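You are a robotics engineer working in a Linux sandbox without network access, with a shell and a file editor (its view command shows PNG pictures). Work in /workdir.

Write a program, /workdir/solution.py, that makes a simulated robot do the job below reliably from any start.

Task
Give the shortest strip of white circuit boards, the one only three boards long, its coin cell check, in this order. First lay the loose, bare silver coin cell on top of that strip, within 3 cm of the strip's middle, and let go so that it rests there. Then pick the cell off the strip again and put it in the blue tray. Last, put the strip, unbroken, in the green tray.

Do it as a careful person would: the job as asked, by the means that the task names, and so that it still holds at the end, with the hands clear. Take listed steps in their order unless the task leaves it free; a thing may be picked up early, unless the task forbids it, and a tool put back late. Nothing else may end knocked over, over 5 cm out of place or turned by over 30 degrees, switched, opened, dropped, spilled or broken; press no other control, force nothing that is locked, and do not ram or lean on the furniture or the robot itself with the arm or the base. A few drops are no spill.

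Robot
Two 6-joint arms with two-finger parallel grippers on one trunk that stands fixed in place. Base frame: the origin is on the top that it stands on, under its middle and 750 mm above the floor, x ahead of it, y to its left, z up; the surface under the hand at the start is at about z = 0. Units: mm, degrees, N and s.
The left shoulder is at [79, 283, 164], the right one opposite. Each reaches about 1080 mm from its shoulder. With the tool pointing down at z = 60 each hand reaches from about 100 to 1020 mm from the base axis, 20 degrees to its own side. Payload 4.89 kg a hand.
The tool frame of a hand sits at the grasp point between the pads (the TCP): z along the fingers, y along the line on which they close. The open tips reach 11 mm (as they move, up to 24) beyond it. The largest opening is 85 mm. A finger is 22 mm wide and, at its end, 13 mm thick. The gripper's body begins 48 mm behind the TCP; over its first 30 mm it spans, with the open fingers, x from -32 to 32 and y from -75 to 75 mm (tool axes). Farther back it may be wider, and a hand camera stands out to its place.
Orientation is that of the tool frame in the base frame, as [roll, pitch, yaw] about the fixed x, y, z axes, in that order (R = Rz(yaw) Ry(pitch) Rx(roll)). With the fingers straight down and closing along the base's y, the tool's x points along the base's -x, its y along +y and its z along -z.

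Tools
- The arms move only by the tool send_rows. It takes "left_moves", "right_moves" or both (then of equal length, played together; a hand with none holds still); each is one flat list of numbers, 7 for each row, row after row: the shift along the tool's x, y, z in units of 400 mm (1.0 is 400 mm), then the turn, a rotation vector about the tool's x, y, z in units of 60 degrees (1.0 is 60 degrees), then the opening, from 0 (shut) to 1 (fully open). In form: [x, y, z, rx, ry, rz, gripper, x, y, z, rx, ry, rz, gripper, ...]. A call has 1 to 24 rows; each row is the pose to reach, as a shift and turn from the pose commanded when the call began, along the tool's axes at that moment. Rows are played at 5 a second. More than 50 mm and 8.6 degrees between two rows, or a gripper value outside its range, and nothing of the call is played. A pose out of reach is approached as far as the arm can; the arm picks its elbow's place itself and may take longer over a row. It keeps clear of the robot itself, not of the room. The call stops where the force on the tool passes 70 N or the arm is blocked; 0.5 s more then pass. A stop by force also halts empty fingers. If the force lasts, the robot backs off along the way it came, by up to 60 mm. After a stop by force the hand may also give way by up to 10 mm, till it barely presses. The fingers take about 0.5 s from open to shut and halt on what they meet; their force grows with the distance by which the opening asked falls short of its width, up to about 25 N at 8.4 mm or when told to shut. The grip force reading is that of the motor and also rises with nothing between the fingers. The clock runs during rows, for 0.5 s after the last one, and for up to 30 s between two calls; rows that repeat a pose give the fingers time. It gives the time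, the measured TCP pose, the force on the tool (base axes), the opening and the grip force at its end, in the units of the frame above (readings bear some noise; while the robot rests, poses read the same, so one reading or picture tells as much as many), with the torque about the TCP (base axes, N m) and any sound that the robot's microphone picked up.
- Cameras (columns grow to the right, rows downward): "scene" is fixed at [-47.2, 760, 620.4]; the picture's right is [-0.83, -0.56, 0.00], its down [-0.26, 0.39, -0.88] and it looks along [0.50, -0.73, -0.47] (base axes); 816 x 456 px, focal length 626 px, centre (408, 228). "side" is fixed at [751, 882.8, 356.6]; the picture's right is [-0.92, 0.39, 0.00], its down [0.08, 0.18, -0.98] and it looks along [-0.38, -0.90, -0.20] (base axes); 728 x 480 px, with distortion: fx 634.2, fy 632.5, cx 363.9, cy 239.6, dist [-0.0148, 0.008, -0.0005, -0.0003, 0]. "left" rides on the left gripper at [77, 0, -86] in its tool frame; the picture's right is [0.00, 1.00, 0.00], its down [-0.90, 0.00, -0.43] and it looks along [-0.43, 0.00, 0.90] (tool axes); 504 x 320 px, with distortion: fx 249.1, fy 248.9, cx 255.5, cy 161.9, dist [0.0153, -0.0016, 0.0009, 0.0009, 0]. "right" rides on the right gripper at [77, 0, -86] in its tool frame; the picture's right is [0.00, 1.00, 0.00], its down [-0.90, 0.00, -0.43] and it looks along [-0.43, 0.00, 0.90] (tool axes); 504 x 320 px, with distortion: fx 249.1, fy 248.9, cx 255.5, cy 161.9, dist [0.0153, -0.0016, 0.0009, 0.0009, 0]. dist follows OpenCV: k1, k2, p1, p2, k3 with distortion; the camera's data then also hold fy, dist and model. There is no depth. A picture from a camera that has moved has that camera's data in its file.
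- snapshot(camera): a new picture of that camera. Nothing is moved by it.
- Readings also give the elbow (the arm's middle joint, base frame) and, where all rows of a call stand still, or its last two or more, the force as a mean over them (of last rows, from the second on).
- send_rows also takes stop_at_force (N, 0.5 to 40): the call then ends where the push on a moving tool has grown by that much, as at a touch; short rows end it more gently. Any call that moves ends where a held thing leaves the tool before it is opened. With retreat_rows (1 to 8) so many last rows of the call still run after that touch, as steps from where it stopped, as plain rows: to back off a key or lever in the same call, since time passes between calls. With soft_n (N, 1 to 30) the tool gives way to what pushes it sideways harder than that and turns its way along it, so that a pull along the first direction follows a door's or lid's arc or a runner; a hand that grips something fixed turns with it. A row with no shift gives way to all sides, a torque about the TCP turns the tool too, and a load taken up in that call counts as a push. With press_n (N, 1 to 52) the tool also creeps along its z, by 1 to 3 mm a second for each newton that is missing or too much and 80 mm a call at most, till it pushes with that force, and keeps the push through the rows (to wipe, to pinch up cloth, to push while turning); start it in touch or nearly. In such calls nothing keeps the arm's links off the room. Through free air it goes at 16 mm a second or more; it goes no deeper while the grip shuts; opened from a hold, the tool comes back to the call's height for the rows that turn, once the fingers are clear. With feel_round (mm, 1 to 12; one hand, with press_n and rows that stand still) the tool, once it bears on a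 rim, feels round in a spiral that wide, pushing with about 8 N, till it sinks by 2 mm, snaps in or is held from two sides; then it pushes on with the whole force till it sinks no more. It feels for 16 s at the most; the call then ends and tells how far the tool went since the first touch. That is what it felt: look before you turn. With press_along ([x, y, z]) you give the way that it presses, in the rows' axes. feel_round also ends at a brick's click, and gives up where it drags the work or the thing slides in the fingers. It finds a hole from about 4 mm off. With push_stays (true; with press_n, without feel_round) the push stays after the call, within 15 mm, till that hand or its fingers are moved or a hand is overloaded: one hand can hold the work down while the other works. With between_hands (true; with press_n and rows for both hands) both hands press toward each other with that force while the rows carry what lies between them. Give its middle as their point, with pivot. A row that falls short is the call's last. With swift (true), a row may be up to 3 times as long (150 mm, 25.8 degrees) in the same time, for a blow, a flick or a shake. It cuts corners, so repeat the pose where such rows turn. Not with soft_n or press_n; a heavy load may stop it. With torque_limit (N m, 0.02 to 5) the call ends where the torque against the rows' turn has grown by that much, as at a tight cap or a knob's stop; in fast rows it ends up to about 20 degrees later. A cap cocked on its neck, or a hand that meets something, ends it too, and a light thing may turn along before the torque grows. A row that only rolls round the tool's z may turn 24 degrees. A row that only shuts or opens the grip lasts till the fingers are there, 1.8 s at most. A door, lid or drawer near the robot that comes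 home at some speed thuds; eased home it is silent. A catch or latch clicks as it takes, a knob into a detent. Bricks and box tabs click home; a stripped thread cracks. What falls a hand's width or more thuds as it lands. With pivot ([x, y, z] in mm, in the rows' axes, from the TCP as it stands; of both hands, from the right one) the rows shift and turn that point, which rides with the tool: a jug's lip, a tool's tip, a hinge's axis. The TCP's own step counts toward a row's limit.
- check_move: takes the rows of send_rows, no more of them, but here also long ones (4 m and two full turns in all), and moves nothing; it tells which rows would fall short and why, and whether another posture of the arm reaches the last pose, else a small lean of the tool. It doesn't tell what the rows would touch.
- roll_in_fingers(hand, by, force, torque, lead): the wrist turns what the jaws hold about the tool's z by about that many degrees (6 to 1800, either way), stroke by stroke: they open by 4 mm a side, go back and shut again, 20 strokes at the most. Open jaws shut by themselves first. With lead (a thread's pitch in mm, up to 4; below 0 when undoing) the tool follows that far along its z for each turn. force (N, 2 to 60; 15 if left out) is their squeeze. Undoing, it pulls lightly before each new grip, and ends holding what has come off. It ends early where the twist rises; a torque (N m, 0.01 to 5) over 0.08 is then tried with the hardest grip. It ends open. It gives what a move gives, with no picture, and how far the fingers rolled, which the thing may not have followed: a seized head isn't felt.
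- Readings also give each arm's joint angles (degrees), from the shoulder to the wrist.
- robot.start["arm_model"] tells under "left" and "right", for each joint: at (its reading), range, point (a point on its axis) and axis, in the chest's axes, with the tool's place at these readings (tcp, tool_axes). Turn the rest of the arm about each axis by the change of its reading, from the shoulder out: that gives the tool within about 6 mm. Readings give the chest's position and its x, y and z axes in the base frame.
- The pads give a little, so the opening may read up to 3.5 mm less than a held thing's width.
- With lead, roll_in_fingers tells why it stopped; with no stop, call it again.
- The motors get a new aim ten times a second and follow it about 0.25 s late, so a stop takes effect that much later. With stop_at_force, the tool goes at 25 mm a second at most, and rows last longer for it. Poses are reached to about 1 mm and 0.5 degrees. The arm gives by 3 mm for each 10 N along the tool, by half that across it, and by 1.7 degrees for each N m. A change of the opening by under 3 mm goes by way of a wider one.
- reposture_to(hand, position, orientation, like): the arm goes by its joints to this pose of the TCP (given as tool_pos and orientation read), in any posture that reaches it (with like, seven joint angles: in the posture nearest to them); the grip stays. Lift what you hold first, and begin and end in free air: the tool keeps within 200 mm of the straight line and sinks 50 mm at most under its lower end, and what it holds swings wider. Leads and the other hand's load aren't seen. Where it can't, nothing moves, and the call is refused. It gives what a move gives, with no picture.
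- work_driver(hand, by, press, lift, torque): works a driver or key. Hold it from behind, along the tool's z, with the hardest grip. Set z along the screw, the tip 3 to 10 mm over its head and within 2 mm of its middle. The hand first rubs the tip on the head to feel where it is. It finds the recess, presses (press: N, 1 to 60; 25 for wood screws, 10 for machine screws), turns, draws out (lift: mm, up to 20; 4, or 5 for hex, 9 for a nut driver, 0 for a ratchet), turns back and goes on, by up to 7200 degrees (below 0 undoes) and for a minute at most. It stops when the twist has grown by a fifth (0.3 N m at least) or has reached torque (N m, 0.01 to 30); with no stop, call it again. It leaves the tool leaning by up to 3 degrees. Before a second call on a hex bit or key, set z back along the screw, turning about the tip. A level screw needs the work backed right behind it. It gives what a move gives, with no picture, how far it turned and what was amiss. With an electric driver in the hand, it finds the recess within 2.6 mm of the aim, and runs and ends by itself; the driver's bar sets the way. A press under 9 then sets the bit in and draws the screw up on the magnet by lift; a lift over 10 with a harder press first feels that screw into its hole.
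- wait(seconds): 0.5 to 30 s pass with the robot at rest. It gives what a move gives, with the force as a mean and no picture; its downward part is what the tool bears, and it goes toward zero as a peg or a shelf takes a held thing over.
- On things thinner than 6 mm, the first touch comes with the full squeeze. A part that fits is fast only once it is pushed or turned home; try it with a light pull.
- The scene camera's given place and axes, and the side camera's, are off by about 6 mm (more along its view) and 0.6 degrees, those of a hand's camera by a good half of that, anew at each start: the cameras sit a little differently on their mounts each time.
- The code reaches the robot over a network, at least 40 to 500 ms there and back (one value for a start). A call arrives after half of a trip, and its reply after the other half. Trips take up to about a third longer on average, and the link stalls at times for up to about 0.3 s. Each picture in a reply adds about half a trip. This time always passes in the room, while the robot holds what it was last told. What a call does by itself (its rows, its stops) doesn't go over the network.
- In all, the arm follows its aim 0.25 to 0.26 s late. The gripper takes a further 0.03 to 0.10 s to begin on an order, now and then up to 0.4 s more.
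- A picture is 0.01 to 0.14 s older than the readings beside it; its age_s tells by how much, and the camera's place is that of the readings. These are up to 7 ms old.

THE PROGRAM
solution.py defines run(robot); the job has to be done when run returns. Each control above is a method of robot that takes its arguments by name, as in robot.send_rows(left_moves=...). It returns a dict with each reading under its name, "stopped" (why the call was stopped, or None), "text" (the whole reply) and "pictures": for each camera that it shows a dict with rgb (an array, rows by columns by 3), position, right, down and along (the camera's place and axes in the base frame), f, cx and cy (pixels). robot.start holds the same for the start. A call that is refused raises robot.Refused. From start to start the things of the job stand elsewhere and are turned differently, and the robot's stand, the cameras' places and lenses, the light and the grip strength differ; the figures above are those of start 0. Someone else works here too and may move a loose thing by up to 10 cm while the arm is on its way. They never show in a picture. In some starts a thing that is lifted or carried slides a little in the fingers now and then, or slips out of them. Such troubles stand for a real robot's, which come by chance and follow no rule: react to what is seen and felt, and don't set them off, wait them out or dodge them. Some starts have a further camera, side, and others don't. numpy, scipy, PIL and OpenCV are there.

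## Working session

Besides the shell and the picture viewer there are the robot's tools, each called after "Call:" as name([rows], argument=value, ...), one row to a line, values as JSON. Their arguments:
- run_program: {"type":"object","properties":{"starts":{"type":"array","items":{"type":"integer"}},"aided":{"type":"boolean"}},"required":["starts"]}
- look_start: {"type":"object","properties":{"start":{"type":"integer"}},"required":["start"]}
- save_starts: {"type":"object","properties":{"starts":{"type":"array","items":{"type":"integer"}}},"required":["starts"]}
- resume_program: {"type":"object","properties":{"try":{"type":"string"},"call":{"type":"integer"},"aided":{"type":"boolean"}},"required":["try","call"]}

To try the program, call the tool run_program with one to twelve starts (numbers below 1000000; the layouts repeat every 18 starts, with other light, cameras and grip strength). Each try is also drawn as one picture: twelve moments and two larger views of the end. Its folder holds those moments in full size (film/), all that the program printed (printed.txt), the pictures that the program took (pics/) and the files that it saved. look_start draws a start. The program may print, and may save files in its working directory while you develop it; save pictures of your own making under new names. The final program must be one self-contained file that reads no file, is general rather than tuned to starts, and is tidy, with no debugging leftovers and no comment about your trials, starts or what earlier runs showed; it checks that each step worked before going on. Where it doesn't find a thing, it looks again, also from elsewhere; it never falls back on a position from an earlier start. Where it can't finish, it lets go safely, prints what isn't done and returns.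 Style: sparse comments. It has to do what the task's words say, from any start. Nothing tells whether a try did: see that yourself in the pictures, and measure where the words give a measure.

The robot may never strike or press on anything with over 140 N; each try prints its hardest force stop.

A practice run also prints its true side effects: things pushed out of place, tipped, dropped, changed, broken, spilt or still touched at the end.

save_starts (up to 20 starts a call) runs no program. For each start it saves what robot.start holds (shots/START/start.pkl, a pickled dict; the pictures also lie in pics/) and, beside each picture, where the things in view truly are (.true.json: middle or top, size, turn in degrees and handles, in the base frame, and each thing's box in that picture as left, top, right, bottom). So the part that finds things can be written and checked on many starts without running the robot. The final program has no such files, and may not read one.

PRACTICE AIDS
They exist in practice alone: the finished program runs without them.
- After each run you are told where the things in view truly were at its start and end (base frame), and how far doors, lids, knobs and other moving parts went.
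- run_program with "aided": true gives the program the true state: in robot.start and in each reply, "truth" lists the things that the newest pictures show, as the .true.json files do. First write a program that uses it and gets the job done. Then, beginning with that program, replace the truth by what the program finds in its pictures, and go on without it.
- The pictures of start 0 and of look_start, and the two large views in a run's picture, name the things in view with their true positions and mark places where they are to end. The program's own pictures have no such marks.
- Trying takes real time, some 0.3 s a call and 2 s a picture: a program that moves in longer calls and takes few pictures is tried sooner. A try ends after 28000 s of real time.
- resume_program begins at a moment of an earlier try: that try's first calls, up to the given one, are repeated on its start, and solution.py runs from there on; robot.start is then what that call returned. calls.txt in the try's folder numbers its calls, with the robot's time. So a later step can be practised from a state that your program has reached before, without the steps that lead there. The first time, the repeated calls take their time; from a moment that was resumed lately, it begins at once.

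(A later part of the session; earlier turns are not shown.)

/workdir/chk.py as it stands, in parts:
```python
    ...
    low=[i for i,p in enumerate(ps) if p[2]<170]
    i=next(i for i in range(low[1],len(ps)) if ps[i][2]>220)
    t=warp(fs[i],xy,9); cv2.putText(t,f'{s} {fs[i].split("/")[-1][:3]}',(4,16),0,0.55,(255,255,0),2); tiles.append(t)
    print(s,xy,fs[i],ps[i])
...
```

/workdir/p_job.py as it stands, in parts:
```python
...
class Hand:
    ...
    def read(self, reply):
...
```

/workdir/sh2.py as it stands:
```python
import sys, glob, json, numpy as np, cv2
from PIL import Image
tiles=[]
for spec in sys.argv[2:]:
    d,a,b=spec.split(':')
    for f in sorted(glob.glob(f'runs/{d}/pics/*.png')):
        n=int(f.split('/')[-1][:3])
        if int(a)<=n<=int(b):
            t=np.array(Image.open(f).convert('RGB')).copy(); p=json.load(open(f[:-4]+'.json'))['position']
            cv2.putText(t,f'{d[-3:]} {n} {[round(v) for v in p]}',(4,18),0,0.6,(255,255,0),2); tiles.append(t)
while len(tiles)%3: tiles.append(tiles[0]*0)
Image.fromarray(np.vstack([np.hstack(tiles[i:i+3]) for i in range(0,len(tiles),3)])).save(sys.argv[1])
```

View /workdir/v/a.png

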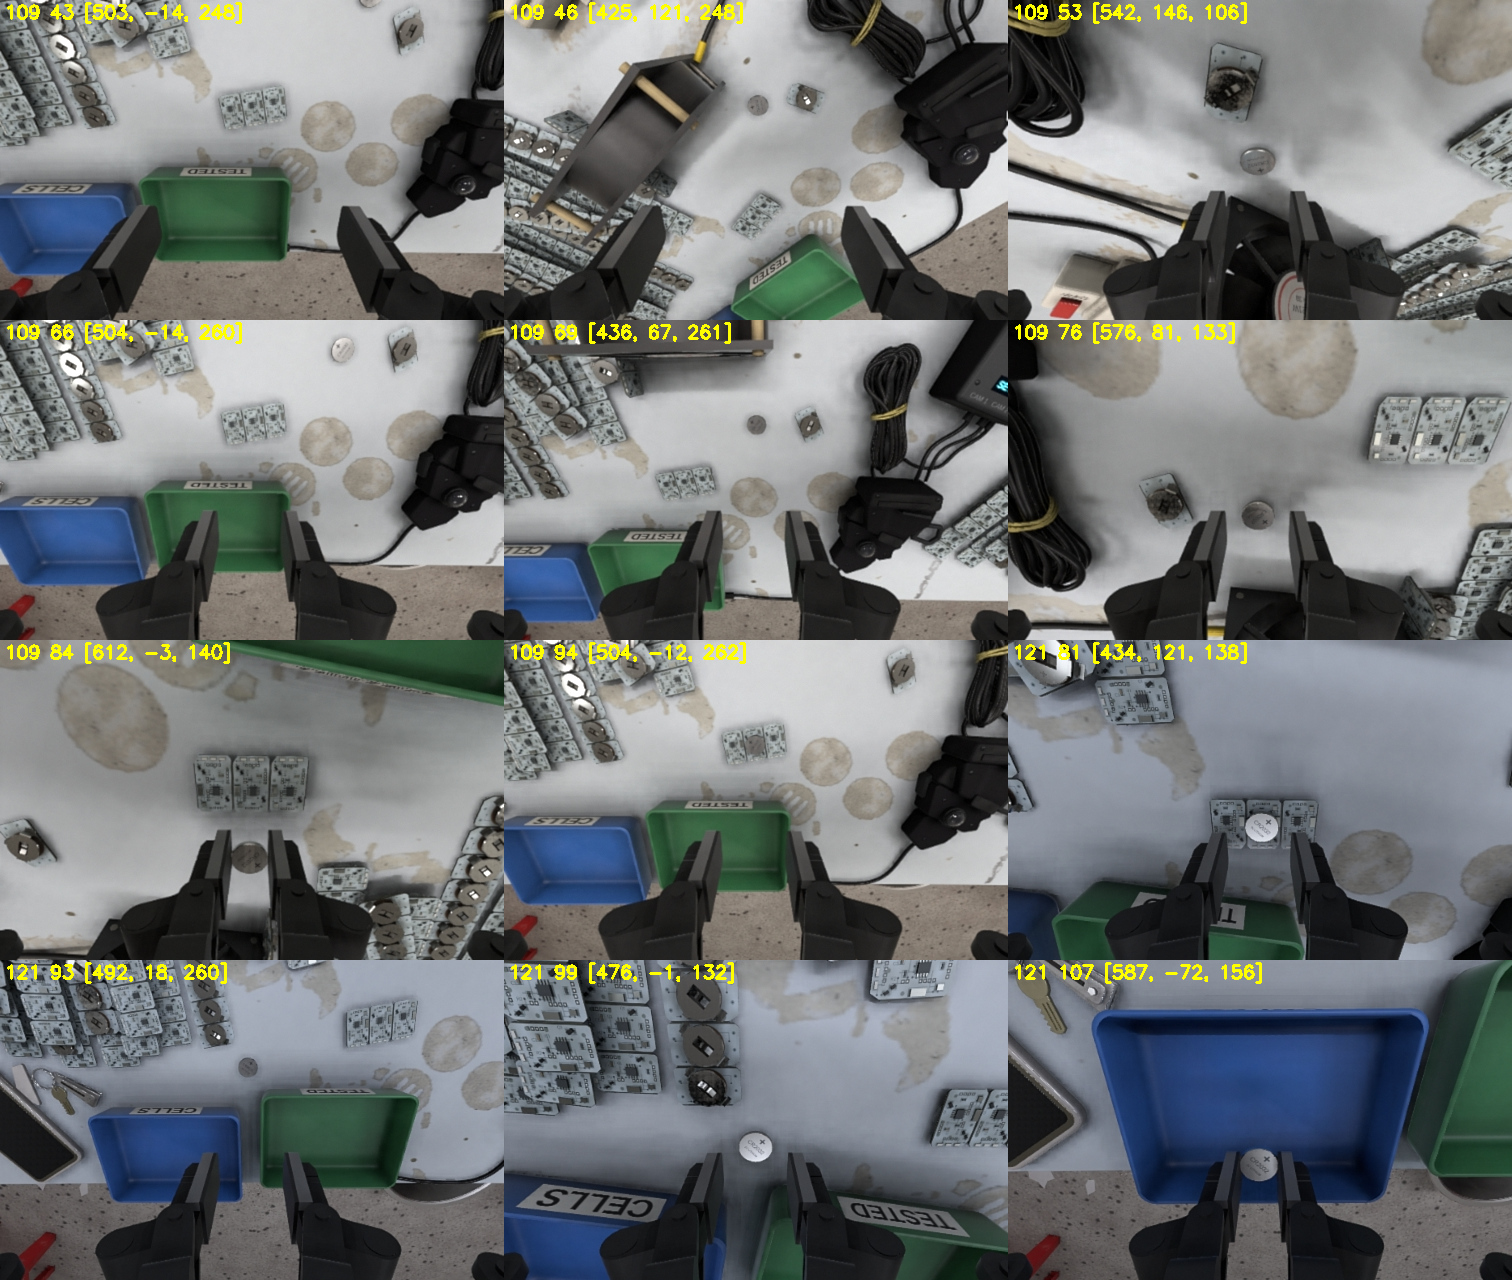

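Call:
run_program(starts=[7351,20486,48817,93002,150771,264439,371205,488890,590113,702648,815524,963379])

```text
start 7351: the program ran to its end; ended at 254 s after 109 calls; force stops 0; side effects: none; picture: runs/024_start7351/film.png
truly, at the start (base frame, mm): coin cell middle [515.0, 57.0, 2.0], turned -154.0 degrees; shortest circuit board strip middle [560.0, 87.0, 3.0], turned 9.0 degrees; parts tray middle [695.0, -120.0, 18.0], turned 90.0 degrees; parts tray middle [675.0, 50.0, 18.0], turned 90.0 degrees; strip of 13 circuit boards middle [416.0, -218.0, 27.0], turned 74.0 degrees; strip of 14 circuit boards middle [423.0, -151.0, 17.0], turned -82.0 degrees; strip of 14 circuit boards middle [429.0, -210.0, 16.0], turned -91.0 degrees; strip of 15 circuit boards middle [431.0, -148.0, 9.0], turned -87.0 degrees; strip of 15 circuit boards middle [442.0, -171.0, 4.0], turned -87.0 degrees; clipper lever middle [625.0, -215.0, 7.0], turned to -0.0 degrees (shut 0.0, open 35.0); strip of 14 circuit boards middle [440.0, -215.0, 9.0], turned 91.0 degrees; strip of 13 circuit boards middle [437.0, -246.0, 15.0], turned -94.0 degrees; strip of 14 circuit boards middle [421.0, -181.0, 12.0], turned 94.0 degrees; strip of 15 circuit boards middle [442.0, -208.0, 3.0], turned -89.0 degrees; strip of 11 circuit boards middle [395.0, -182.0, 23.0], turned 87.0 degrees; nail clipper middle [624.0, -216.0, 3.0], turned to 0.0 degrees (shut -100.0, open 100.0)
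truly, at the end (base frame, mm): coin cell middle [693.0, -118.0, 6.0], turned 178.0 degrees; shortest circuit board strip middle [673.0, 48.0, 7.0], turned 0.0 degrees; parts tray middle [695.0, -120.0, 18.0], turned 90.0 degrees; parts tray middle [675.0, 50.0, 18.0], turned 90.0 degrees; record button middle [435.0, 383.0, 42.0], slid to -0.0 (shut 0.0, open 2.0); clipper lever middle [625.0, -215.0, 7.0], turned to -0.0 degrees (shut 0.0, open 35.0); nail clipper middle [624.0, -216.0, 3.0], turned to 0.0 degrees (shut -100.0, open 100.0); door key middle [635.0, -238.0, 1.0], turned to 0.0 degrees (shut -100.0, open 100.0); recorder box middle [439.0, 382.0, 21.0], turned 70.0 degrees; power bank lead middle [414.0, 454.0, 6.0]; key bunch middle [612.0, -249.0, 2.0], turned 90.0 degrees; plastic pry pick middle [619.0, -271.0, 2.0], turned 90.0 degrees; camera lead middle [516.0, 365.0, 12.0]; mobile phone middle [659.0, -304.0, 5.0], turned 122.0 degrees; camera lead middle [514.0, 353.0, 11.0]; power bank middle [289.0, 472.0, 11.0], turned 82.0 degrees
truly, parts that move: clipper lever turns from 0 (shut) to 35 (open) degrees: -0 at the start, -0 to -0 on the way, -0 at the end; nail clipper turns from -100 (shut) to 100 (open) degrees: 0 at the start, 0 to 0 on the way, 0 at the end; record button slides from 0 (shut) to 2 (open) mm: -0 at the start, -0 to -0 on the way, -0 at the end; door key turns from -100 (shut) to 100 (open) degrees: 0 at the start, 0 to 0 on the way, 0 at the end; fan rotor turns from 0 (shut) to 360 (open) degrees: 0 at the start, 0 to 0 on the way, 0 at the end; socket switch turns from -11 (shut) to 11 (open) degrees: -11 at the start, -11 to -11 on the way, -11 at the end; key link turns from -80 (shut) to 80 (open) degrees: 0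 at the start, 0 to 0 on the way, 0 at the end
Done: the cell was laid on the strip and is in the blue tray; the strip is in the green tray.

start 20486: the program ran to its end; ended at 241 s after 108 calls; force stops 0; side effects: none; picture: runs/024_start20486/film.png
truly, at the start (base frame, mm): coin cell middle [534.0, 16.0, 2.0], turned 98.0 degrees; shortest circuit board strip middle [560.0, 87.0, 3.0], turned 9.0 degrees; parts tray middle [695.0, -120.0, 18.0], turned 90.0 degrees; parts tray middle [675.0, 50.0, 18.0], turned 90.0 degrees; camera rig middle [614.0, 327.0, 22.0], turned 90.0 degrees; camera lead middle [545.0, 296.0, 3.0]; small circuit board middle [493.0, 221.0, 3.0], turned -155.0 degrees; camera lead middle [730.0, 220.0, 3.0]; bundled lead middle [481.0, 294.0, 11.0], turned 90.0 degrees; camera lead middle [514.0, 353.0, 11.0]; camera lead middle [516.0, 365.0, 12.0]; strip of 13 circuit boards middle [416.0, -218.0, 27.0], turned 74.0 degrees; fume fan middle [413.0, 115.0, 60.0], turned 92.0 degrees; camera lead middle [523.0, 369.0, 3.0]; strip of 14 circuit boards middle [429.0, -210.0, 16.0], turned -91.0 degrees; fan rotor middle [412.0, 115.0, 60.0], turned to 0.0 degrees (shut 0.0, open 360.0)
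truly, at the end (base frame, mm): coin cell middle [694.0, -124.0, 6.0], turned 77.0 degrees; shortest circuit board strip middle [673.0, 47.0, 7.0], turned 0.0 degrees; parts tray middle [695.0, -120.0, 18.0], turned 90.0 degrees; parts tray middle [675.0, 50.0, 18.0], turned 90.0 degrees; record button middle [435.0, 383.0, 42.0], slid to -0.0 (shut 0.0, open 2.0); clipper lever middle [625.0, -215.0, 7.0], turned to -0.0 degrees (shut 0.0, open 35.0); nail clipper middle [624.0, -216.0, 3.0], turned to 0.0 degrees (shut -100.0, open 100.0); door key middle [635.0, -238.0, 1.0], turned to 0.0 degrees (shut -100.0, open 100.0); strip of 7 circuit boards middle [491.0, 574.0, 22.0], turned -127.0 degrees; power bank lead middle [414.0, 454.0, 6.0]; recorder box middle [439.0, 382.0, 21.0], turned 70.0 degrees; strip of 13 circuit boards middle [526.0, 552.0, 16.0], turned -123.0 degrees; key bunch middle [612.0, -249.0, 2.0], turned 90.0 degrees; strip of 10 circuit boards middle [537.0, 474.0, 9.0], turned -125.0 degrees; plastic pry pick middle [619.0, -271.0, 2.0], turned 90.0 degrees; strip of 13 circuit boards middle [544.0, 540.0, 9.0], turned -125.0 degrees
truly, parts that move: fan rotor turns from 0 (shut) to 360 (open) degrees: 0 at the start, 0 to 0 on the way, 0 at the end; record button slides from 0 (shut) to 2 (open) mm: -0 at the start, -0 to -0 on the way, -0 at the end; clipper lever turns from 0 (shut) to 35 (open) degrees: -0 at the start, -0 to -0 on the way, -0 at the end; door key turns from -100 (shut) to 100 (open) degrees: 0 at the start, 0 to 0 on the way, 0 at the end; nail clipper turns from -100 (shut) to 100 (open) degrees: 0 at the start, 0 to 0 on the way, 0 at the end; socket switch turns from -11 (shut) to 11 (open) degrees: -11 at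 the start, -11 to -11 on the way, -11 at the end; key link turns from -80 (shut) to 80 (open) degrees: 0 at the start, 0 to 0 on the way, 0 at the end
Done: the cell was laid on the strip and is in the blue tray; the strip is in the green tray.

start 48817: the program ran to its end; ended at 300 s after 125 calls; force stops 0; side effects: none; picture: runs/024_start48817/film.png
truly, at the start (base frame, mm): coin cell middle [466.0, 83.0, 2.0], turned 146.0 degrees; shortest circuit board strip middle [560.0, -13.0, 3.0], turned 9.0 degrees; parts tray middle [695.0, -220.0, 18.0], turned 90.0 degrees; parts tray middle [675.0, -50.0, 18.0], turned 90.0 degrees; clipper lever middle [625.0, -315.0, 7.0], turned to -0.0 degrees (shut 0.0, open 35.0); nail clipper middle [624.0, -316.0, 3.0], turned to 0.0 degrees (shut -100.0, open 100.0); record button middle [435.0, 283.0, 42.0], slid to -0.0 (shut 0.0, open 2.0); camera rig middle [614.0, 227.0, 22.0], turned 90.0 degrees; camera lead middle [516.0, 265.0, 12.0]; camera lead middle [514.0, 253.0, 11.0]; door key middle [635.0, -338.0, 1.0], turned to 0.0 degrees (shut -100.0, open 100.0); key bunch middle [612.0, -349.0, 2.0], turned 90.0 degrees; camera lead middle [523.0, 269.0, 3.0]; camera lead middle [545.0, 196.0, 3.0]; plastic pry pick middle [619.0, -371.0, 2.0], turned 90.0 degrees; recorder box middle [439.0, 282.0, 21.0], turned 70.0 degrees
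truly, at the end (base frame, mm): coin cell middle [693.0, -217.0, 6.0], turned 177.0 degrees; shortest circuit board strip middle [673.0, -52.0, 7.0], turned 0.0 degrees; parts tray middle [695.0, -220.0, 18.0], turned 90.0 degrees; parts tray middle [675.0, -50.0, 18.0], turned 90.0 degrees; strip of 7 circuit boards middle [491.0, 474.0, 22.0], turned -127.0 degrees; clipper lever middle [625.0, -315.0, 7.0], turned to -0.0 degrees (shut 0.0, open 35.0); nail clipper middle [624.0, -316.0, 3.0], turned to 0.0 degrees (shut -100.0, open 100.0); door key middle [635.0, -338.0, 1.0], turned to 0.0 degrees (shut -100.0, open 100.0); strip of 13 circuit boards middle [526.0, 452.0, 16.0], turned -123.0 degrees; key bunch middle [612.0, -349.0, 2.0], turned 90.0 degrees; strip of 13 circuit boards middle [544.0, 440.0, 9.0], turned -125.0 degrees; tester arm middle [362.0, 657.0, 55.0], turned to -40.0 degrees (shut -40.0, open 0.0); plastic pry pick middle [619.0, -371.0, 2.0], turned 90.0 degrees; mobile phone middle [659.0, -404.0, 5.0], turned 122.0 degrees; power bank lead middle [414.0, 354.0, 6.0]; strip of 14 circuit boards middle [559.0, 469.0, 3.0], turned 54.0 degrees
truly, parts that move: clipper lever turns from 0 (shut) to 35 (open) degrees: -0 at the start, -0 to -0 on the way, -0 at the end; nail clipper turns from -100 (shut) to 100 (open) degrees: 0 at the start, 0 to 0 on the way, 0 at the end; record button slides from 0 (shut) to 2 (open) mm: -0 at the start, -0 to -0 on the way, -0 at the end; door key turns from -100 (shut) to 100 (open) degrees: 0 at the start, 0 to 0 on the way, 0 at the end; tester arm turns from -40 (shut) to 0 (open) degrees: -40 at the start, -40 to -40 on the way, -40 at the end; fan rotor turns from 0 (shut) to 360 (open)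 degrees: 0 at the start, 0 to 0 on the way, 0 at the end; socket switch turns from -11 (shut) to 11 (open) degrees: -11 at the start, -11 to -11 on the way, -11 at the end; key link turns from -80 (shut) to 80 (open) degrees: 0 at the start, 0 to 0 on the way, 0 at the end
Done: the cell was laid on the strip and is in the blue tray; the strip is in the green tray.

start 93002: the program ran to its end; ended at 274 s after 108 calls; force stops 0; side effects: none; picture: runs/024_start93002/film.png
truly, at the start (base frame, mm): coin cell middle [593.0, 276.0, 2.0], turned 19.0 degrees; shortest circuit board strip middle [510.0, 137.0, 3.0], turned 9.0 degrees; parts tray middle [645.0, -70.0, 18.0], turned 90.0 degrees; parts tray middle [625.0, 100.0, 18.0], turned 90.0 degrees; clipper lever middle [575.0, -165.0, 7.0], turned to -0.0 degrees (shut 0.0, open 35.0); door key middle [585.0, -188.0, 1.0], turned to 0.0 degrees (shut -100.0, open 100.0); nail clipper middle [574.0, -166.0, 3.0], turned to 0.0 degrees (shut -100.0, open 100.0); key bunch middle [562.0, -199.0, 2.0], turned 90.0 degrees; plastic pry pick middle [569.0, -221.0, 2.0], turned 90.0 degrees; mobile phone middle [609.0, -254.0, 5.0], turned 122.0 degrees; camera rig middle [564.0, 377.0, 22.0], turned 90.0 degrees; strip of 12 circuit boards middle [505.0, 512.0, 3.0], turned -123.0 degrees; strip of 10 circuit boards middle [487.0, 524.0, 9.0], turned -125.0 degrees; strip of 13 circuit boards middle [387.0, -196.0, 15.0], turned -94.0 degrees; strip of 14 circuit boards middle [390.0, -165.0, 9.0], turned 91.0 degrees; strip of 14 circuit boards middle [379.0, -160.0, 16.0], turned -91.0 degrees
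truly, at the end (base frame, mm): coin cell middle [647.0, -71.0, 6.0], turned -90.0 degrees; shortest circuit board strip middle [625.0, 101.0, 7.0], turned 0.0 degrees; parts tray middle [645.0, -70.0, 18.0], turned 90.0 degrees; parts tray middle [625.0, 100.0, 18.0], turned 90.0 degrees; clipper lever middle [575.0, -165.0, 7.0], turned to -0.0 degrees (shut 0.0, open 35.0); nail clipper middle [574.0, -166.0, 3.0], turned to 0.0 degrees (shut -100.0, open 100.0); parts tray middle [410.0, -560.0, 18.0], turned 87.0 degrees; door key middle [585.0, -188.0, 1.0], turned to 0.0 degrees (shut -100.0, open 100.0); key bunch middle [562.0, -199.0, 2.0], turned 90.0 degrees; plastic pry pick middle [569.0, -221.0, 2.0], turned 90.0 degrees; mobile phone middle [609.0, -254.0, 5.0], turned 122.0 degrees; camera lead plug middle [689.0, 170.0, 3.0], turned 90.0 degrees; strip of 15 circuit boards middle [392.0, -121.0, 4.0], turned -87.0 degrees; strip of 15 circuit boards middle [381.0, -98.0, 9.0], turned -87.0 degrees; strip of 14 circuit boards middle [373.0, -101.0, 17.0], turned -82.0 degrees; strip of 14 circuit boards middle [383.0, -77.0, 3.0], turned -82.0 degrees
truly, parts that move: clipper lever turns from 0 (shut) to 35 (open) degrees: -0 at the start, -0 to -0 on the way, -0 at the end; door key turns from -100 (shut) to 100 (open) degrees: 0 at the start, 0 to 0 on the way, 0 at the end; nail clipper turns from -100 (shut) to 100 (open) degrees: 0 at the start, 0 to 0 on the way, 0 at the end; record button slides from 0 (shut) to 2 (open) mm: -0 at the start, -0 to -0 on the way, -0 at the end; fan rotor turns from 0 (shut) to 360 (open) degrees: 0 at the start, 0 to 0 on the way, 0 at the end; socket switch turns from -11 (shut) to 11 (open) degrees: -11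 at the start, -11 to -11 on the way, -11 at the end; key link turns from -80 (shut) to 80 (open) degrees: 0 at the start, 0 to 0 on the way, 0 at the end
Done: the cell was laid on the strip and is in the blue tray; the strip is in the green tray.

start 150771: the program ran to its end; ended at 243 s after 108 calls; force stops 0; side effects: none; picture: runs/024_start150771/film.png
truly, at the start (base frame, mm): coin cell middle [487.0, 202.0, 2.0], turned 47.0 degrees; shortest circuit board strip middle [560.0, 137.0, 3.0], turned 9.0 degrees; parts tray middle [695.0, -70.0, 18.0], turned 90.0 degrees; parts tray middle [675.0, 100.0, 18.0], turned 90.0 degrees; camera rig middle [614.0, 377.0, 22.0], turned 90.0 degrees; camera lead middle [516.0, 415.0, 12.0]; camera lead middle [514.0, 403.0, 11.0]; record button middle [435.0, 433.0, 42.0], slid to -0.0 (shut 0.0, open 2.0); camera lead middle [523.0, 419.0, 3.0]; camera lead middle [545.0, 346.0, 3.0]; bundled lead middle [481.0, 344.0, 11.0], turned 90.0 degrees; recorder box middle [439.0, 432.0, 21.0], turned 70.0 degrees; strip of 12 circuit boards middle [555.0, 512.0, 3.0], turned -123.0 degrees; strip of 10 circuit boards middle [537.0, 524.0, 9.0], turned -125.0 degrees; small circuit board middle [493.0, 271.0, 3.0], turned -155.0 degrees; strip of 13 circuit boards middle [416.0, -168.0, 27.0], turned 74.0 degrees
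truly, at the end (base frame, mm): coin cell middle [691.0, -72.0, 6.0], turned 38.0 degrees; shortest circuit board strip middle [674.0, 101.0, 7.0], turned 0.0 degrees; parts tray middle [695.0, -70.0, 18.0], turned 90.0 degrees; parts tray middle [675.0, 100.0, 18.0], turned 90.0 degrees; clipper lever middle [625.0, -165.0, 7.0], turned to -0.0 degrees (shut 0.0, open 35.0); nail clipper middle [624.0, -166.0, 3.0], turned to 0.0 degrees (shut -100.0, open 100.0); parts tray middle [460.0, -560.0, 18.0], turned 87.0 degrees; door key middle [635.0, -188.0, 1.0], turned to 0.0 degrees (shut -100.0, open 100.0); key bunch middle [612.0, -199.0, 2.0], turned 90.0 degrees; plastic pry pick middle [619.0, -221.0, 2.0], turned 90.0 degrees; mobile phone middle [659.0, -254.0, 5.0], turned 122.0 degrees; camera lead plug middle [739.0, 170.0, 3.0], turned 90.0 degrees; strip of 14 circuit boards middle [422.0, -236.0, 3.0], turned -93.0 degrees; strip of 15 circuit boards middle [442.0, -121.0, 4.0], turned -87.0 degrees; strip of 15 circuit boards middle [431.0, -98.0, 9.0], turned -87.0 degrees; strip of 14 circuit boards middle [423.0, -101.0, 17.0], turned -82.0 degrees
truly, parts that move: record button slides from 0 (shut) to 2 (open) mm: -0 at the start, -0 to -0 on the way, -0 at the end; door key turns from -100 (shut) to 100 (open) degrees: 0 at the start, 0 to 0 on the way, 0 at the end; clipper lever turns from 0 (shut) to 35 (open) degrees: -0 at the start, -0 to -0 on the way, -0 at the end; nail clipper turns from -100 (shut) to 100 (open) degrees: 0 at the start, 0 to 0 on the way, 0 at the end; fan rotor turns from 0 (shut) to 360 (open) degrees: 0 at the start, 0 to 0 on the way, 0 at the end; socket switch turns from -11 (shut) to 11 (open) degrees: -11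 at the start, -11 to -11 on the way, -11 at the end; key link turns from -80 (shut) to 80 (open) degrees: 0 at the start, 0 to 0 on the way, 0 at the end
Done: the cell was laid on the strip and is in the blue tray; the strip is in the green tray.

start 264439: the program ran to its end; ended at 471 s after 176 calls; force stops 0; side effects: none; picture: runs/024_start264439/film.png
truly, at the start (base frame, mm): coin cell middle [466.0, 83.0, 2.0], turned 146.0 degrees; shortest circuit board strip middle [560.0, -13.0, 3.0], turned 9.0 degrees; parts tray middle [695.0, -220.0, 18.0], turned 90.0 degrees; parts tray middle [675.0, -50.0, 18.0], turned 90.0 degrees; strip of 13 circuit boards middle [416.0, -317.0, 27.0], turned 74.0 degrees; camera rig middle [614.0, 227.0, 22.0], turned 90.0 degrees; record button middle [435.0, 284.0, 42.0], slid to -0.0 (shut 0.0, open 2.0); bundled lead middle [481.0, 194.0, 11.0], turned 90.0 degrees; camera lead middle [545.0, 197.0, 3.0]; camera lead middle [514.0, 254.0, 11.0]; strip of 14 circuit boards middle [430.0, -310.0, 16.0], turned -91.0 degrees; camera lead middle [516.0, 265.0, 12.0]; strip of 14 circuit boards middle [423.0, -251.0, 17.0], turned -82.0 degrees; strip of 11 circuit boards middle [395.0, -282.0, 23.0], turned 87.0 degrees; strip of 13 circuit boards middle [437.0, -346.0, 15.0], turned -94.0 degrees; small circuit board middle [493.0, 121.0, 3.0], turned -155.0 degrees
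truly, at the end (base frame, mm): coin cell middle [692.0, -220.0, 6.0], turned 136.0 degrees; shortest circuit board strip middle [675.0, -54.0, 7.0], turned 0.0 degrees; parts tray middle [695.0, -220.0, 18.0], turned 90.0 degrees; parts tray middle [675.0, -50.0, 18.0], turned 90.0 degrees; strip of 7 circuit boards middle [491.0, 475.0, 22.0], turned -127.0 degrees; clipper lever middle [625.0, -315.0, 7.0], turned to -0.0 degrees (shut 0.0, open 35.0); nail clipper middle [624.0, -316.0, 3.0], turned to 0.0 degrees (shut -100.0, open 100.0); door key middle [636.0, -337.0, 1.0], turned to 0.0 degrees (shut -100.0, open 100.0); strip of 13 circuit boards middle [526.0, 452.0, 16.0], turned -123.0 degrees; key bunch middle [613.0, -349.0, 2.0], turned 90.0 degrees; strip of 13 circuit boards middle [543.0, 440.0, 9.0], turned -125.0 degrees; plastic pry pick middle [619.0, -371.0, 2.0], turned 90.0 degrees; tester arm middle [362.0, 657.0, 55.0], turned to -40.0 degrees (shut -40.0, open 0.0); mobile phone middle [659.0, -404.0, 5.0], turned 122.0 degrees; strip of 14 circuit boards middle [559.0, 469.0, 3.0], turned 54.0 degrees; power bank lead middle [414.0, 355.0, 6.0]
truly, parts that move: record button slides from 0 (shut) to 2 (open) mm: -0 at the start, -0 to -0 on the way, -0 at the end; clipper lever turns from 0 (shut) to 35 (open) degrees: -0 at the start, -0 to -0 on the way, -0 at the end; nail clipper turns from -100 (shut) to 100 (open) degrees: 0 at the start, 0 to 0 on the way, 0 at the end; door key turns from -100 (shut) to 100 (open) degrees: 0 at the start, 0 to 0 on the way, 0 at the end; fan rotor turns from 0 (shut) to 360 (open) degrees: 0 at the start, 0 to 0 on the way, 0 at the end; tester arm turns from -40 (shut) to 0 (open) degrees: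 -40 at the start, -40 to -40 on the way, -40 at the end; socket switch turns from -11 (shut) to 11 (open) degrees: -11 at the start, -11 to -11 on the way, -11 at the end
The cell slipped out of the fingers.
The cell slipped out of the fingers.
Done: the cell was laid on the strip and is in the blue tray; the strip is in the green tray.

start 371205: the program ran to its end; ended at 353 s after 154 calls; force stops 0; side effects: none; picture: runs/024_start371205/film.png
truly, at the start (base frame, mm): coin cell middle [610.0, 204.0, 2.0], turned 124.0 degrees; shortest circuit board strip middle [560.0, 87.0, 3.0], turned 9.0 degrees; parts tray middle [695.0, -120.0, 18.0], turned 90.0 degrees; parts tray middle [675.0, 50.0, 18.0], turned 90.0 degrees; strip of 13 circuit boards middle [416.0, -218.0, 27.0], turned 74.0 degrees; strip of 14 circuit boards middle [423.0, -151.0, 17.0], turned -82.0 degrees; strip of 14 circuit boards middle [429.0, -210.0, 16.0], turned -91.0 degrees; strip of 15 circuit boards middle [431.0, -148.0, 9.0], turned -87.0 degrees; strip of 15 circuit boards middle [442.0, -171.0, 4.0], turned -87.0 degrees; clipper lever middle [625.0, -215.0, 7.0], turned to -0.0 degrees (shut 0.0, open 35.0); strip of 13 circuit boards middle [437.0, -246.0, 15.0], turned -94.0 degrees; strip of 14 circuit boards middle [440.0, -215.0, 9.0], turned 91.0 degrees; strip of 14 circuit boards middle [421.0, -181.0, 12.0], turned 94.0 degrees; strip of 11 circuit boards middle [395.0, -182.0, 23.0], turned 87.0 degrees; strip of 15 circuit boards middle [442.0, -208.0, 3.0], turned -89.0 degrees; nail clipper middle [624.0, -216.0, 3.0], turned to 0.0 degrees (shut -100.0, open 100.0)
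truly, at the end (base frame, mm): coin cell middle [695.0, -122.0, 6.0], turned 66.0 degrees; shortest circuit board strip middle [676.0, 47.0, 7.0], turned 0.0 degrees; parts tray middle [695.0, -120.0, 18.0], turned 90.0 degrees; parts tray middle [675.0, 50.0, 18.0], turned 90.0 degrees; record button middle [435.0, 383.0, 42.0], slid to -0.0 (shut 0.0, open 2.0); clipper lever middle [625.0, -215.0, 7.0], turned to -0.0 degrees (shut 0.0, open 35.0); nail clipper middle [624.0, -216.0, 3.0], turned to 0.0 degrees (shut -100.0, open 100.0); door key middle [635.0, -238.0, 1.0], turned to 0.0 degrees (shut -100.0, open 100.0); recorder box middle [439.0, 382.0, 21.0], turned 70.0 degrees; power bank lead middle [414.0, 454.0, 6.0]; strip of 7 circuit boards middle [491.0, 574.0, 22.0], turned -127.0 degrees; key bunch middle [612.0, -249.0, 2.0], turned 90.0 degrees; strip of 13 circuit boards middle [526.0, 552.0, 16.0], turned -123.0 degrees; strip of 10 circuit boards middle [537.0, 474.0, 9.0], turned -125.0 degrees; plastic pry pick middle [619.0, -271.0, 2.0], turned 90.0 degrees; strip of 13 circuit boards middle [544.0, 540.0, 9.0], turned -125.0 degrees
truly, parts that move: clipper lever turns from 0 (shut) to 35 (open) degrees: -0 at the start, -0 to -0 on the way, -0 at the end; nail clipper turns from -100 (shut) to 100 (open) degrees: 0 at the start, 0 to 0 on the way, 0 at the end; record button slides from 0 (shut) to 2 (open) mm: -0 at the start, -0 to -0 on the way, -0 at the end; door key turns from -100 (shut) to 100 (open) degrees: 0 at the start, 0 to 0 on the way, 0 at the end; fan rotor turns from 0 (shut) to 360 (open) degrees: 0 at the start, 0 to 0 on the way, 0 at the end; socket switch turns from -11 (shut) to 11 (open) degrees: -11 at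 the start, -11 to -11 on the way, -11 at the end; key link turns from -80 (shut) to 80 (open) degrees: 0 at the start, 0 to 0 on the way, 0 at the end
Done: the cell was laid on the strip and is in the blue tray; the strip is in the green tray.

start 488890: the program ran to its end; ended at 255 s after 108 calls; force stops 0; side effects: none; picture: runs/024_start488890/film.png
truly, at the start (base frame, mm): coin cell middle [653.0, 132.0, 2.0], turned 143.0 degrees; shortest circuit board strip middle [560.0, -13.0, 3.0], turned 9.0 degrees; parts tray middle [695.0, -220.0, 18.0], turned 90.0 degrees; parts tray middle [675.0, -50.0, 18.0], turned 90.0 degrees; strip of 14 circuit boards middle [423.0, -251.0, 17.0], turned -82.0 degrees; strip of 15 circuit boards middle [431.0, -248.0, 9.0], turned -87.0 degrees; strip of 13 circuit boards middle [416.0, -318.0, 27.0], turned 74.0 degrees; strip of 14 circuit boards middle [433.0, -227.0, 3.0], turned -82.0 degrees; strip of 14 circuit boards middle [429.0, -310.0, 16.0], turned -91.0 degrees; strip of 11 circuit boards middle [395.0, -282.0, 23.0], turned 87.0 degrees; strip of 15 circuit boards middle [442.0, -271.0, 4.0], turned -87.0 degrees; strip of 14 circuit boards middle [421.0, -281.0, 12.0], turned 94.0 degrees; camera rig middle [614.0, 227.0, 22.0], turned 90.0 degrees; strip of 14 circuit boards middle [435.0, -191.0, 3.0], turned 100.0 degrees; fume fan middle [413.0, 15.0, 60.0], turned 92.0 degrees; fan rotor middle [412.0, 15.0, 60.0], turned to 0.0 degrees (shut 0.0, open 360.0)
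truly, at the end (base frame, mm): coin cell middle [693.0, -220.0, 6.0], turned 44.0 degrees; shortest circuit board strip middle [674.0, -53.0, 7.0], turned 0.0 degrees; parts tray middle [695.0, -219.0, 18.0], turned 90.0 degrees; parts tray middle [675.0, -50.0, 18.0], turned 90.0 degrees; clipper lever middle [625.0, -315.0, 7.0], turned to -0.0 degrees (shut 0.0, open 35.0); strip of 7 circuit boards middle [491.0, 474.0, 22.0], turned -127.0 degrees; nail clipper middle [624.0, -316.0, 3.0], turned to 0.0 degrees (shut -100.0, open 100.0); door key middle [635.0, -338.0, 1.0], turned to 0.0 degrees (shut -100.0, open 100.0); strip of 13 circuit boards middle [526.0, 452.0, 16.0], turned -123.0 degrees; key bunch middle [612.0, -349.0, 2.0], turned 90.0 degrees; plastic pry pick middle [619.0, -371.0, 2.0], turned 90.0 degrees; tester arm middle [362.0, 657.0, 55.0], turned to -40.0 degrees (shut -40.0, open 0.0); strip of 13 circuit boards middle [544.0, 440.0, 9.0], turned -125.0 degrees; mobile phone middle [659.0, -404.0, 5.0], turned 122.0 degrees; power bank lead middle [414.0, 354.0, 6.0]; strip of 14 circuit boards middle [559.0, 469.0, 3.0], turned 54.0 degrees
truly, parts that move: fan rotor turns from 0 (shut) to 360 (open) degrees: 0 at the start, 0 to 0 on the way, 0 at the end; tester arm turns from -40 (shut) to 0 (open) degrees: -40 at the start, -40 to -40 on the way, -40 at the end; record button slides from 0 (shut) to 2 (open) mm: -0 at the start, -0 to -0 on the way, -0 at the end; clipper lever turns from 0 (shut) to 35 (open) degrees: -0 at the start, -0 to -0 on the way, -0 at the end; nail clipper turns from -100 (shut) to 100 (open) degrees: 0 at the start, 0 to 0 on the way, 0 at the end; door key turns from -100 (shut) to 100 (open) degrees: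 0 at the start, 0 to 0 on the way, 0 at the end; socket switch turns from -11 (shut) to 11 (open) degrees: -11 at the start, -11 to -11 on the way, -11 at the end; key link turns from -80 (shut) to 80 (open) degrees: 0 at the start, 0 to 0 on the way, 0 at the end
Done: the cell was laid on the strip and is in the blue tray; the strip is in the green tray.

start 590113: the program ran to its end; ended at 372 s after 143 calls; force stops 0; side effects: none; picture: runs/024_start590113/film.png
truly, at the start (base frame, mm): coin cell middle [466.0, 83.0, 2.0], turned 146.0 degrees; shortest circuit board strip middle [560.0, -13.0, 3.0], turned 9.0 degrees; parts tray middle [695.0, -220.0, 18.0], turned 90.0 degrees; parts tray middle [675.0, -50.0, 18.0], turned 90.0 degrees; camera rig middle [614.0, 227.0, 22.0], turned 90.0 degrees; clipper lever middle [625.0, -315.0, 7.0], turned to -0.0 degrees (shut 0.0, open 35.0); strip of 13 circuit boards middle [416.0, -318.0, 27.0], turned 74.0 degrees; strip of 14 circuit boards middle [429.0, -310.0, 16.0], turned -91.0 degrees; strip of 14 circuit boards middle [423.0, -251.0, 17.0], turned -82.0 degrees; nail clipper middle [624.0, -316.0, 3.0], turned to 0.0 degrees (shut -100.0, open 100.0); strip of 13 circuit boards middle [437.0, -346.0, 15.0], turned -94.0 degrees; strip of 15 circuit boards middle [442.0, -271.0, 4.0], turned -87.0 degrees; strip of 14 circuit boards middle [440.0, -315.0, 9.0], turned 91.0 degrees; key bunch middle [612.0, -349.0, 2.0], turned 90.0 degrees; strip of 15 circuit boards middle [431.0, -248.0, 9.0], turned -87.0 degrees; strip of 15 circuit boards middle [442.0, -308.0, 3.0], turned -89.0 degrees
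truly, at the end (base frame, mm): coin cell middle [694.0, -218.0, 6.0], turned 66.0 degrees; shortest circuit board strip middle [675.0, -52.0, 7.0], turned -1.0 degrees; parts tray middle [696.0, -219.0, 18.0], turned 90.0 degrees; parts tray middle [675.0, -50.0, 18.0], turned 90.0 degrees; strip of 7 circuit boards middle [491.0, 474.0, 22.0], turned -127.0 degrees; clipper lever middle [625.0, -315.0, 7.0], turned to -0.0 degrees (shut 0.0, open 35.0); nail clipper middle [624.0, -316.0, 3.0], turned to 0.0 degrees (shut -100.0, open 100.0); door key middle [635.0, -338.0, 1.0], turned to 0.0 degrees (shut -100.0, open 100.0); strip of 13 circuit boards middle [526.0, 452.0, 16.0], turned -123.0 degrees; key bunch middle [612.0, -349.0, 2.0], turned 90.0 degrees; tester arm middle [362.0, 657.0, 55.0], turned to -40.0 degrees (shut -40.0, open 0.0); strip of 13 circuit boards middle [544.0, 440.0, 9.0], turned -125.0 degrees; plastic pry pick middle [619.0, -371.0, 2.0], turned 90.0 degrees; mobile phone middle [659.0, -404.0, 5.0], turned 122.0 degrees; power bank lead middle [414.0, 354.0, 6.0]; strip of 14 circuit boards middle [559.0, 469.0, 3.0], turned 54.0 degrees
truly, parts that move: clipper lever turns from 0 (shut) to 35 (open) degrees: -0 at the start, -0 to -0 on the way, -0 at the end; nail clipper turns from -100 (shut) to 100 (open) degrees: 0 at the start, 0 to 0 on the way, 0 at the end; door key turns from -100 (shut) to 100 (open) degrees: 0 at the start, 0 to 0 on the way, 0 at the end; fan rotor turns from 0 (shut) to 360 (open) degrees: 0 at the start, 0 to 0 on the way, 0 at the end; tester arm turns from -40 (shut) to 0 (open) degrees: -40 at the start, -40 to -40 on the way, -40 at the end; record button slides from 0 (shut) to 2 (open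) mm: -0 at the start, -0 to -0 on the way, -0 at the end; socket switch turns from -11 (shut) to 11 (open) degrees: -11 at the start, -11 to -11 on the way, -11 at the end
Done: the cell was laid on the strip and is in the blue tray; the strip is in the green tray.

start 702648: the program ran to its end; ended at 265 s after 111 calls; force stops 0; side effects: none; picture: runs/024_start702648/film.png
truly, at the start (base frame, mm): coin cell middle [279.0, 102.0, 2.0], turned 171.0 degrees; shortest circuit board strip middle [510.0, 87.0, 3.0], turned 9.0 degrees; parts tray middle [645.0, -120.0, 18.0], turned 90.0 degrees; parts tray middle [625.0, 50.0, 18.0], turned 90.0 degrees; camera rig middle [564.0, 327.0, 22.0], turned 90.0 degrees; clipper lever middle [575.0, -215.0, 7.0], turned to -0.0 degrees (shut 0.0, open 35.0); camera lead middle [495.0, 296.0, 3.0]; camera lead middle [464.0, 353.0, 11.0]; camera lead middle [466.0, 365.0, 12.0]; nail clipper middle [574.0, -216.0, 3.0], turned to 0.0 degrees (shut -100.0, open 100.0); record button middle [385.0, 383.0, 42.0], slid to -0.0 (shut 0.0, open 2.0); key bunch middle [562.0, -249.0, 2.0], turned 90.0 degrees; door key middle [585.0, -238.0, 1.0], turned to 0.0 degrees (shut -100.0, open 100.0); plastic pry pick middle [569.0, -271.0, 2.0], turned 90.0 degrees; camera lead middle [473.0, 369.0, 3.0]; bundled lead middle [431.0, 294.0, 11.0], turned 90.0 degrees
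truly, at the end (base frame, mm): coin cell middle [643.0, -123.0, 6.0], turned -8.0 degrees; shortest circuit board strip middle [623.0, 48.0, 7.0], turned 0.0 degrees; parts tray middle [645.0, -120.0, 18.0], turned 90.0 degrees; parts tray middle [625.0, 50.0, 18.0], turned 90.0 degrees; clipper lever middle [575.0, -215.0, 7.0], turned to -0.0 degrees (shut 0.0, open 35.0); nail clipper middle [574.0, -216.0, 3.0], turned to 0.0 degrees (shut -100.0, open 100.0); door key middle [585.0, -238.0, 1.0], turned to 0.0 degrees (shut -100.0, open 100.0); key bunch middle [562.0, -249.0, 2.0], turned 90.0 degrees; parts tray middle [410.0, -610.0, 18.0], turned 87.0 degrees; plastic pry pick middle [569.0, -271.0, 2.0], turned 90.0 degrees; mobile phone middle [609.0, -304.0, 5.0], turned 122.0 degrees; strip of 14 circuit boards middle [372.0, -286.0, 3.0], turned -93.0 degrees; camera lead plug middle [689.0, 120.0, 3.0], turned 90.0 degrees; strip of 13 circuit boards middle [385.0, -257.0, 9.0], turned 88.0 degrees; strip of 13 circuit boards middle [387.0, -246.0, 15.0], turned -94.0 degrees; strip of 14 circuit boards middle [393.0, -250.0, 3.0], turned -92.0 degrees
truly, parts that move: clipper lever turns from 0 (shut) to 35 (open) degrees: -0 at the start, -0 to -0 on the way, -0 at the end; nail clipper turns from -100 (shut) to 100 (open) degrees: 0 at the start, 0 to 0 on the way, 0 at the end; record button slides from 0 (shut) to 2 (open) mm: -0 at the start, -0 to -0 on the way, -0 at the end; door key turns from -100 (shut) to 100 (open) degrees: 0 at the start, 0 to 0 on the way, 0 at the end; fan rotor turns from 0 (shut) to 360 (open) degrees: 0 at the start, 0 to 0 on the way, 0 at the end; socket switch turns from -11 (shut) to 11 (open) degrees: -11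 at the start, -11 to -11 on the way, -11 at the end; key link turns from -80 (shut) to 80 (open) degrees: 0 at the start, 0 to 0 on the way, 0 at the end
Done: the cell was laid on the strip and is in the blue tray; the strip is in the green tray.

start 815524: the program ran to its end; ended at 250 s after 108 calls; force stops 0; side effects: none; picture: runs/024_start815524/film.png
truly, at the start (base frame, mm): coin cell middle [519.0, 55.0, 2.0], turned -32.0 degrees; shortest circuit board strip middle [560.0, 87.0, 3.0], turned 9.0 degrees; parts tray middle [695.0, -120.0, 18.0], turned 90.0 degrees; parts tray middle [675.0, 50.0, 18.0], turned 90.0 degrees; camera rig middle [614.0, 327.0, 22.0], turned 90.0 degrees; camera lead middle [730.0, 220.0, 3.0]; camera lead middle [545.0, 296.0, 3.0]; clipper lever middle [625.0, -215.0, 7.0], turned to -0.0 degrees (shut 0.0, open 35.0); nail clipper middle [624.0, -216.0, 3.0], turned to 0.0 degrees (shut -100.0, open 100.0); small circuit board middle [493.0, 221.0, 3.0], turned -155.0 degrees; door key middle [635.0, -238.0, 1.0], turned to 0.0 degrees (shut -100.0, open 100.0); key bunch middle [612.0, -249.0, 2.0], turned 90.0 degrees; camera lead middle [514.0, 353.0, 11.0]; bundled lead middle [481.0, 294.0, 11.0], turned 90.0 degrees; plastic pry pick middle [619.0, -271.0, 2.0], turned 90.0 degrees; camera lead plug middle [739.0, 120.0, 3.0], turned 90.0 degrees
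truly, at the end (base frame, mm): coin cell middle [694.0, -120.0, 6.0], turned -72.0 degrees; shortest circuit board strip middle [674.0, 48.0, 7.0], turned 0.0 degrees; parts tray middle [695.0, -120.0, 18.0], turned 90.0 degrees; parts tray middle [675.0, 50.0, 18.0], turned 90.0 degrees; record button middle [435.0, 383.0, 42.0], slid to -0.0 (shut 0.0, open 2.0); clipper lever middle [625.0, -215.0, 7.0], turned to -0.0 degrees (shut 0.0, open 35.0); nail clipper middle [624.0, -216.0, 3.0], turned to 0.0 degrees (shut -100.0, open 100.0); door key middle [635.0, -238.0, 1.0], turned to 0.0 degrees (shut -100.0, open 100.0); recorder box middle [439.0, 382.0, 21.0], turned 70.0 degrees; power bank lead middle [414.0, 454.0, 6.0]; key bunch middle [612.0, -249.0, 2.0], turned 90.0 degrees; strip of 10 circuit boards middle [537.0, 474.0, 9.0], turned -125.0 degrees; plastic pry pick middle [619.0, -271.0, 2.0], turned 90.0 degrees; mobile phone middle [659.0, -304.0, 5.0], turned 122.0 degrees; strip of 12 circuit boards middle [555.0, 462.0, 3.0], turned -123.0 degrees; camera lead middle [516.0, 365.0, 12.0]
truly, parts that move: clipper lever turns from 0 (shut) to 35 (open) degrees: -0 at the start, -0 to -0 on the way, -0 at the end; nail clipper turns from -100 (shut) to 100 (open) degrees: 0 at the start, 0 to 0 on the way, 0 at the end; door key turns from -100 (shut) to 100 (open) degrees: 0 at the start, 0 to 0 on the way, 0 at the end; record button slides from 0 (shut) to 2 (open) mm: -0 at the start, -0 to -0 on the way, -0 at the end; fan rotor turns from 0 (shut) to 360 (open) degrees: 0 at the start, 0 to 0 on the way, 0 at the end; socket switch turns from -11 (shut) to 11 (open) degrees: -11 at the start, -11 to -11 on the way, -11 at the end; key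 link turns from -80 (shut) to 80 (open) degrees: 0 at the start, 0 to 0 on the way, 0 at the end
Done: the cell was laid on the strip and is in the blue tray; the strip is in the green tray.

start 963379: the program ran to its end; ended at 279 s after 125 calls; force stops 0; side effects: none; picture: runs/024_start963379/film.png
truly, at the start (base frame, mm): coin cell middle [466.0, 83.0, 2.0], turned 146.0 degrees; shortest circuit board strip middle [560.0, -13.0, 3.0], turned 9.0 degrees; parts tray middle [695.0, -220.0, 18.0], turned 90.0 degrees; parts tray middle [675.0, -50.0, 18.0], turned 90.0 degrees; camera rig middle [614.0, 227.0, 22.0], turned 90.0 degrees; camera lead middle [545.0, 196.0, 3.0]; camera lead middle [514.0, 253.0, 11.0]; camera lead middle [516.0, 265.0, 12.0]; bundled lead middle [481.0, 194.0, 11.0], turned 90.0 degrees; camera lead middle [523.0, 269.0, 3.0]; small circuit board middle [493.0, 121.0, 3.0], turned -155.0 degrees; record button middle [435.0, 283.0, 42.0], slid to -0.0 (shut 0.0, open 2.0); camera lead middle [730.0, 120.0, 3.0]; recorder box middle [439.0, 282.0, 21.0], turned 70.0 degrees; strip of 14 circuit boards middle [423.0, -251.0, 17.0], turned -82.0 degrees; fume fan middle [413.0, 15.0, 60.0], turned 92.0 degrees
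truly, at the end (base frame, mm): coin cell middle [693.0, -219.0, 6.0], turned 135.0 degrees; shortest circuit board strip middle [673.0, -53.0, 7.0], turned 0.0 degrees; parts tray middle [695.0, -220.0, 18.0], turned 90.0 degrees; parts tray middle [675.0, -50.0, 18.0], turned 90.0 degrees; strip of 7 circuit boards middle [491.0, 474.0, 22.0], turned -127.0 degrees; clipper lever middle [625.0, -315.0, 7.0], turned to -0.0 degrees (shut 0.0, open 35.0); nail clipper middle [624.0, -316.0, 3.0], turned to 0.0 degrees (shut -100.0, open 100.0); door key middle [635.0, -338.0, 1.0], turned to 0.0 degrees (shut -100.0, open 100.0); strip of 13 circuit boards middle [526.0, 452.0, 16.0], turned -123.0 degrees; key bunch middle [612.0, -349.0, 2.0], turned 90.0 degrees; strip of 13 circuit boards middle [544.0, 440.0, 9.0], turned -125.0 degrees; plastic pry pick middle [619.0, -371.0, 2.0], turned 90.0 degrees; tester arm middle [362.0, 657.0, 55.0], turned to -40.0 degrees (shut -40.0, open 0.0); mobile phone middle [659.0, -404.0, 5.0], turned 122.0 degrees; strip of 14 circuit boards middle [559.0, 469.0, 3.0], turned 54.0 degrees; strip of 14 circuit boards middle [553.0, 421.0, 3.0], turned -125.0 degrees
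truly, parts that move: record button slides from 0 (shut) to 2 (open) mm: -0 at the start, -0 to -0 on the way, -0 at the end; tester arm turns from -40 (shut) to 0 (open) degrees: -40 at the start, -40 to -40 on the way, -40 at the end; clipper lever turns from 0 (shut) to 35 (open) degrees: -0 at the start, -0 to -0 on the way, -0 at the end; nail clipper turns from -100 (shut) to 100 (open) degrees: 0 at the start, 0 to 0 on the way, 0 at the end; door key turns from -100 (shut) to 100 (open) degrees: 0 at the start, 0 to 0 on the way, 0 at the end; fan rotor turns from 0 (shut) to 360 (open) degrees: 0 at the start, 0 to 0 on the way, 0 at the end; socket switch turns from -11 (shut) to 11 (open) degrees: -11 at the start, -11 to -11 on the way, -11 at the end; key link turns from -80 (shut) to 80 (open) degrees: 0 at the start, 0 to 0 on the way, 0 at the end
Done: the cell was laid on the strip and is in the blue tray; the strip is in the green tray.
```

```bash
cd /workdir; python3 - <<'E'
import re
s=open('chk.py').read()
s=s.replace("    i=next(i for i in range(low[1],len(ps)) if ps[i][2]>220)\n",
"""    near=[i for i in low if np.hypot(ps[i][0]-xy[0],ps[i][1]-xy[1])<85 and abs(ps[i][1]-xy[1])<30]
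    i=next(i for i in range(near[0],len(ps)) if ps[i][2]>220)
""")
open('chk.py','w').write(s)
E
python3 chk.py 'runs/024_*'
sed -i 's/t=np.array(Image.open(f).convert(.RGB.)).copy();/t=np.array(Image.open(f).convert("RGB").resize((378,240))).copy();/; s/%3/%4/; s/i:i+3/i:i+4/; s/,3)\]/,4)]/' sh2.py
python3 sh2.py v/a.png 024_start371205:43:175; python3 sh2.py v/b.png 024_start264439:43:185;  python3 sh2.py v/c.png 024_start590113:43:150
```

```text
150771 (560.0, 137.0) runs/024_start150771/pics/071_left.json [502.1, 137.9, 259.5]
20486 (560.0, 87.0) runs/024_start20486/pics/071_left.json [501.5, 86.7, 260.3]
264439 (560.0, -13.0) runs/024_start264439/pics/136_left.json [501.3, -11.1, 260.6]
371205 (560.0, 87.0) runs/024_start371205/pics/124_left.json [501.1, 85.7, 260.4]
48817 (560.0, -13.0) runs/024_start48817/pics/093_left.json [503.2, -11.7, 259.2]
488890 (560.0, -13.0) runs/024_start488890/pics/071_left.json [500.7, -9.0, 260.1]
590113 (560.0, -13.0) runs/024_start590113/pics/116_left.json [504.0, -12.7, 260.1]
702648 (510.0, 87.0) runs/024_start702648/pics/073_left.json [451.6, 88.2, 259.9]
7351 (560.0, 87.0) runs/024_start7351/pics/072_left.json [502.7, 84.8, 262.7]
815524 (560.0, 87.0) runs/024_start815524/pics/071_left.json [501.9, 84.0, 261.2]
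93002 (510.0, 137.0) runs/024_start93002/pics/073_left.json [451.8, 137.6, 261.7]
963379 (560.0, -13.0) runs/024_start963379/pics/094_left.json [500.7, -15.6, 260.6]
```

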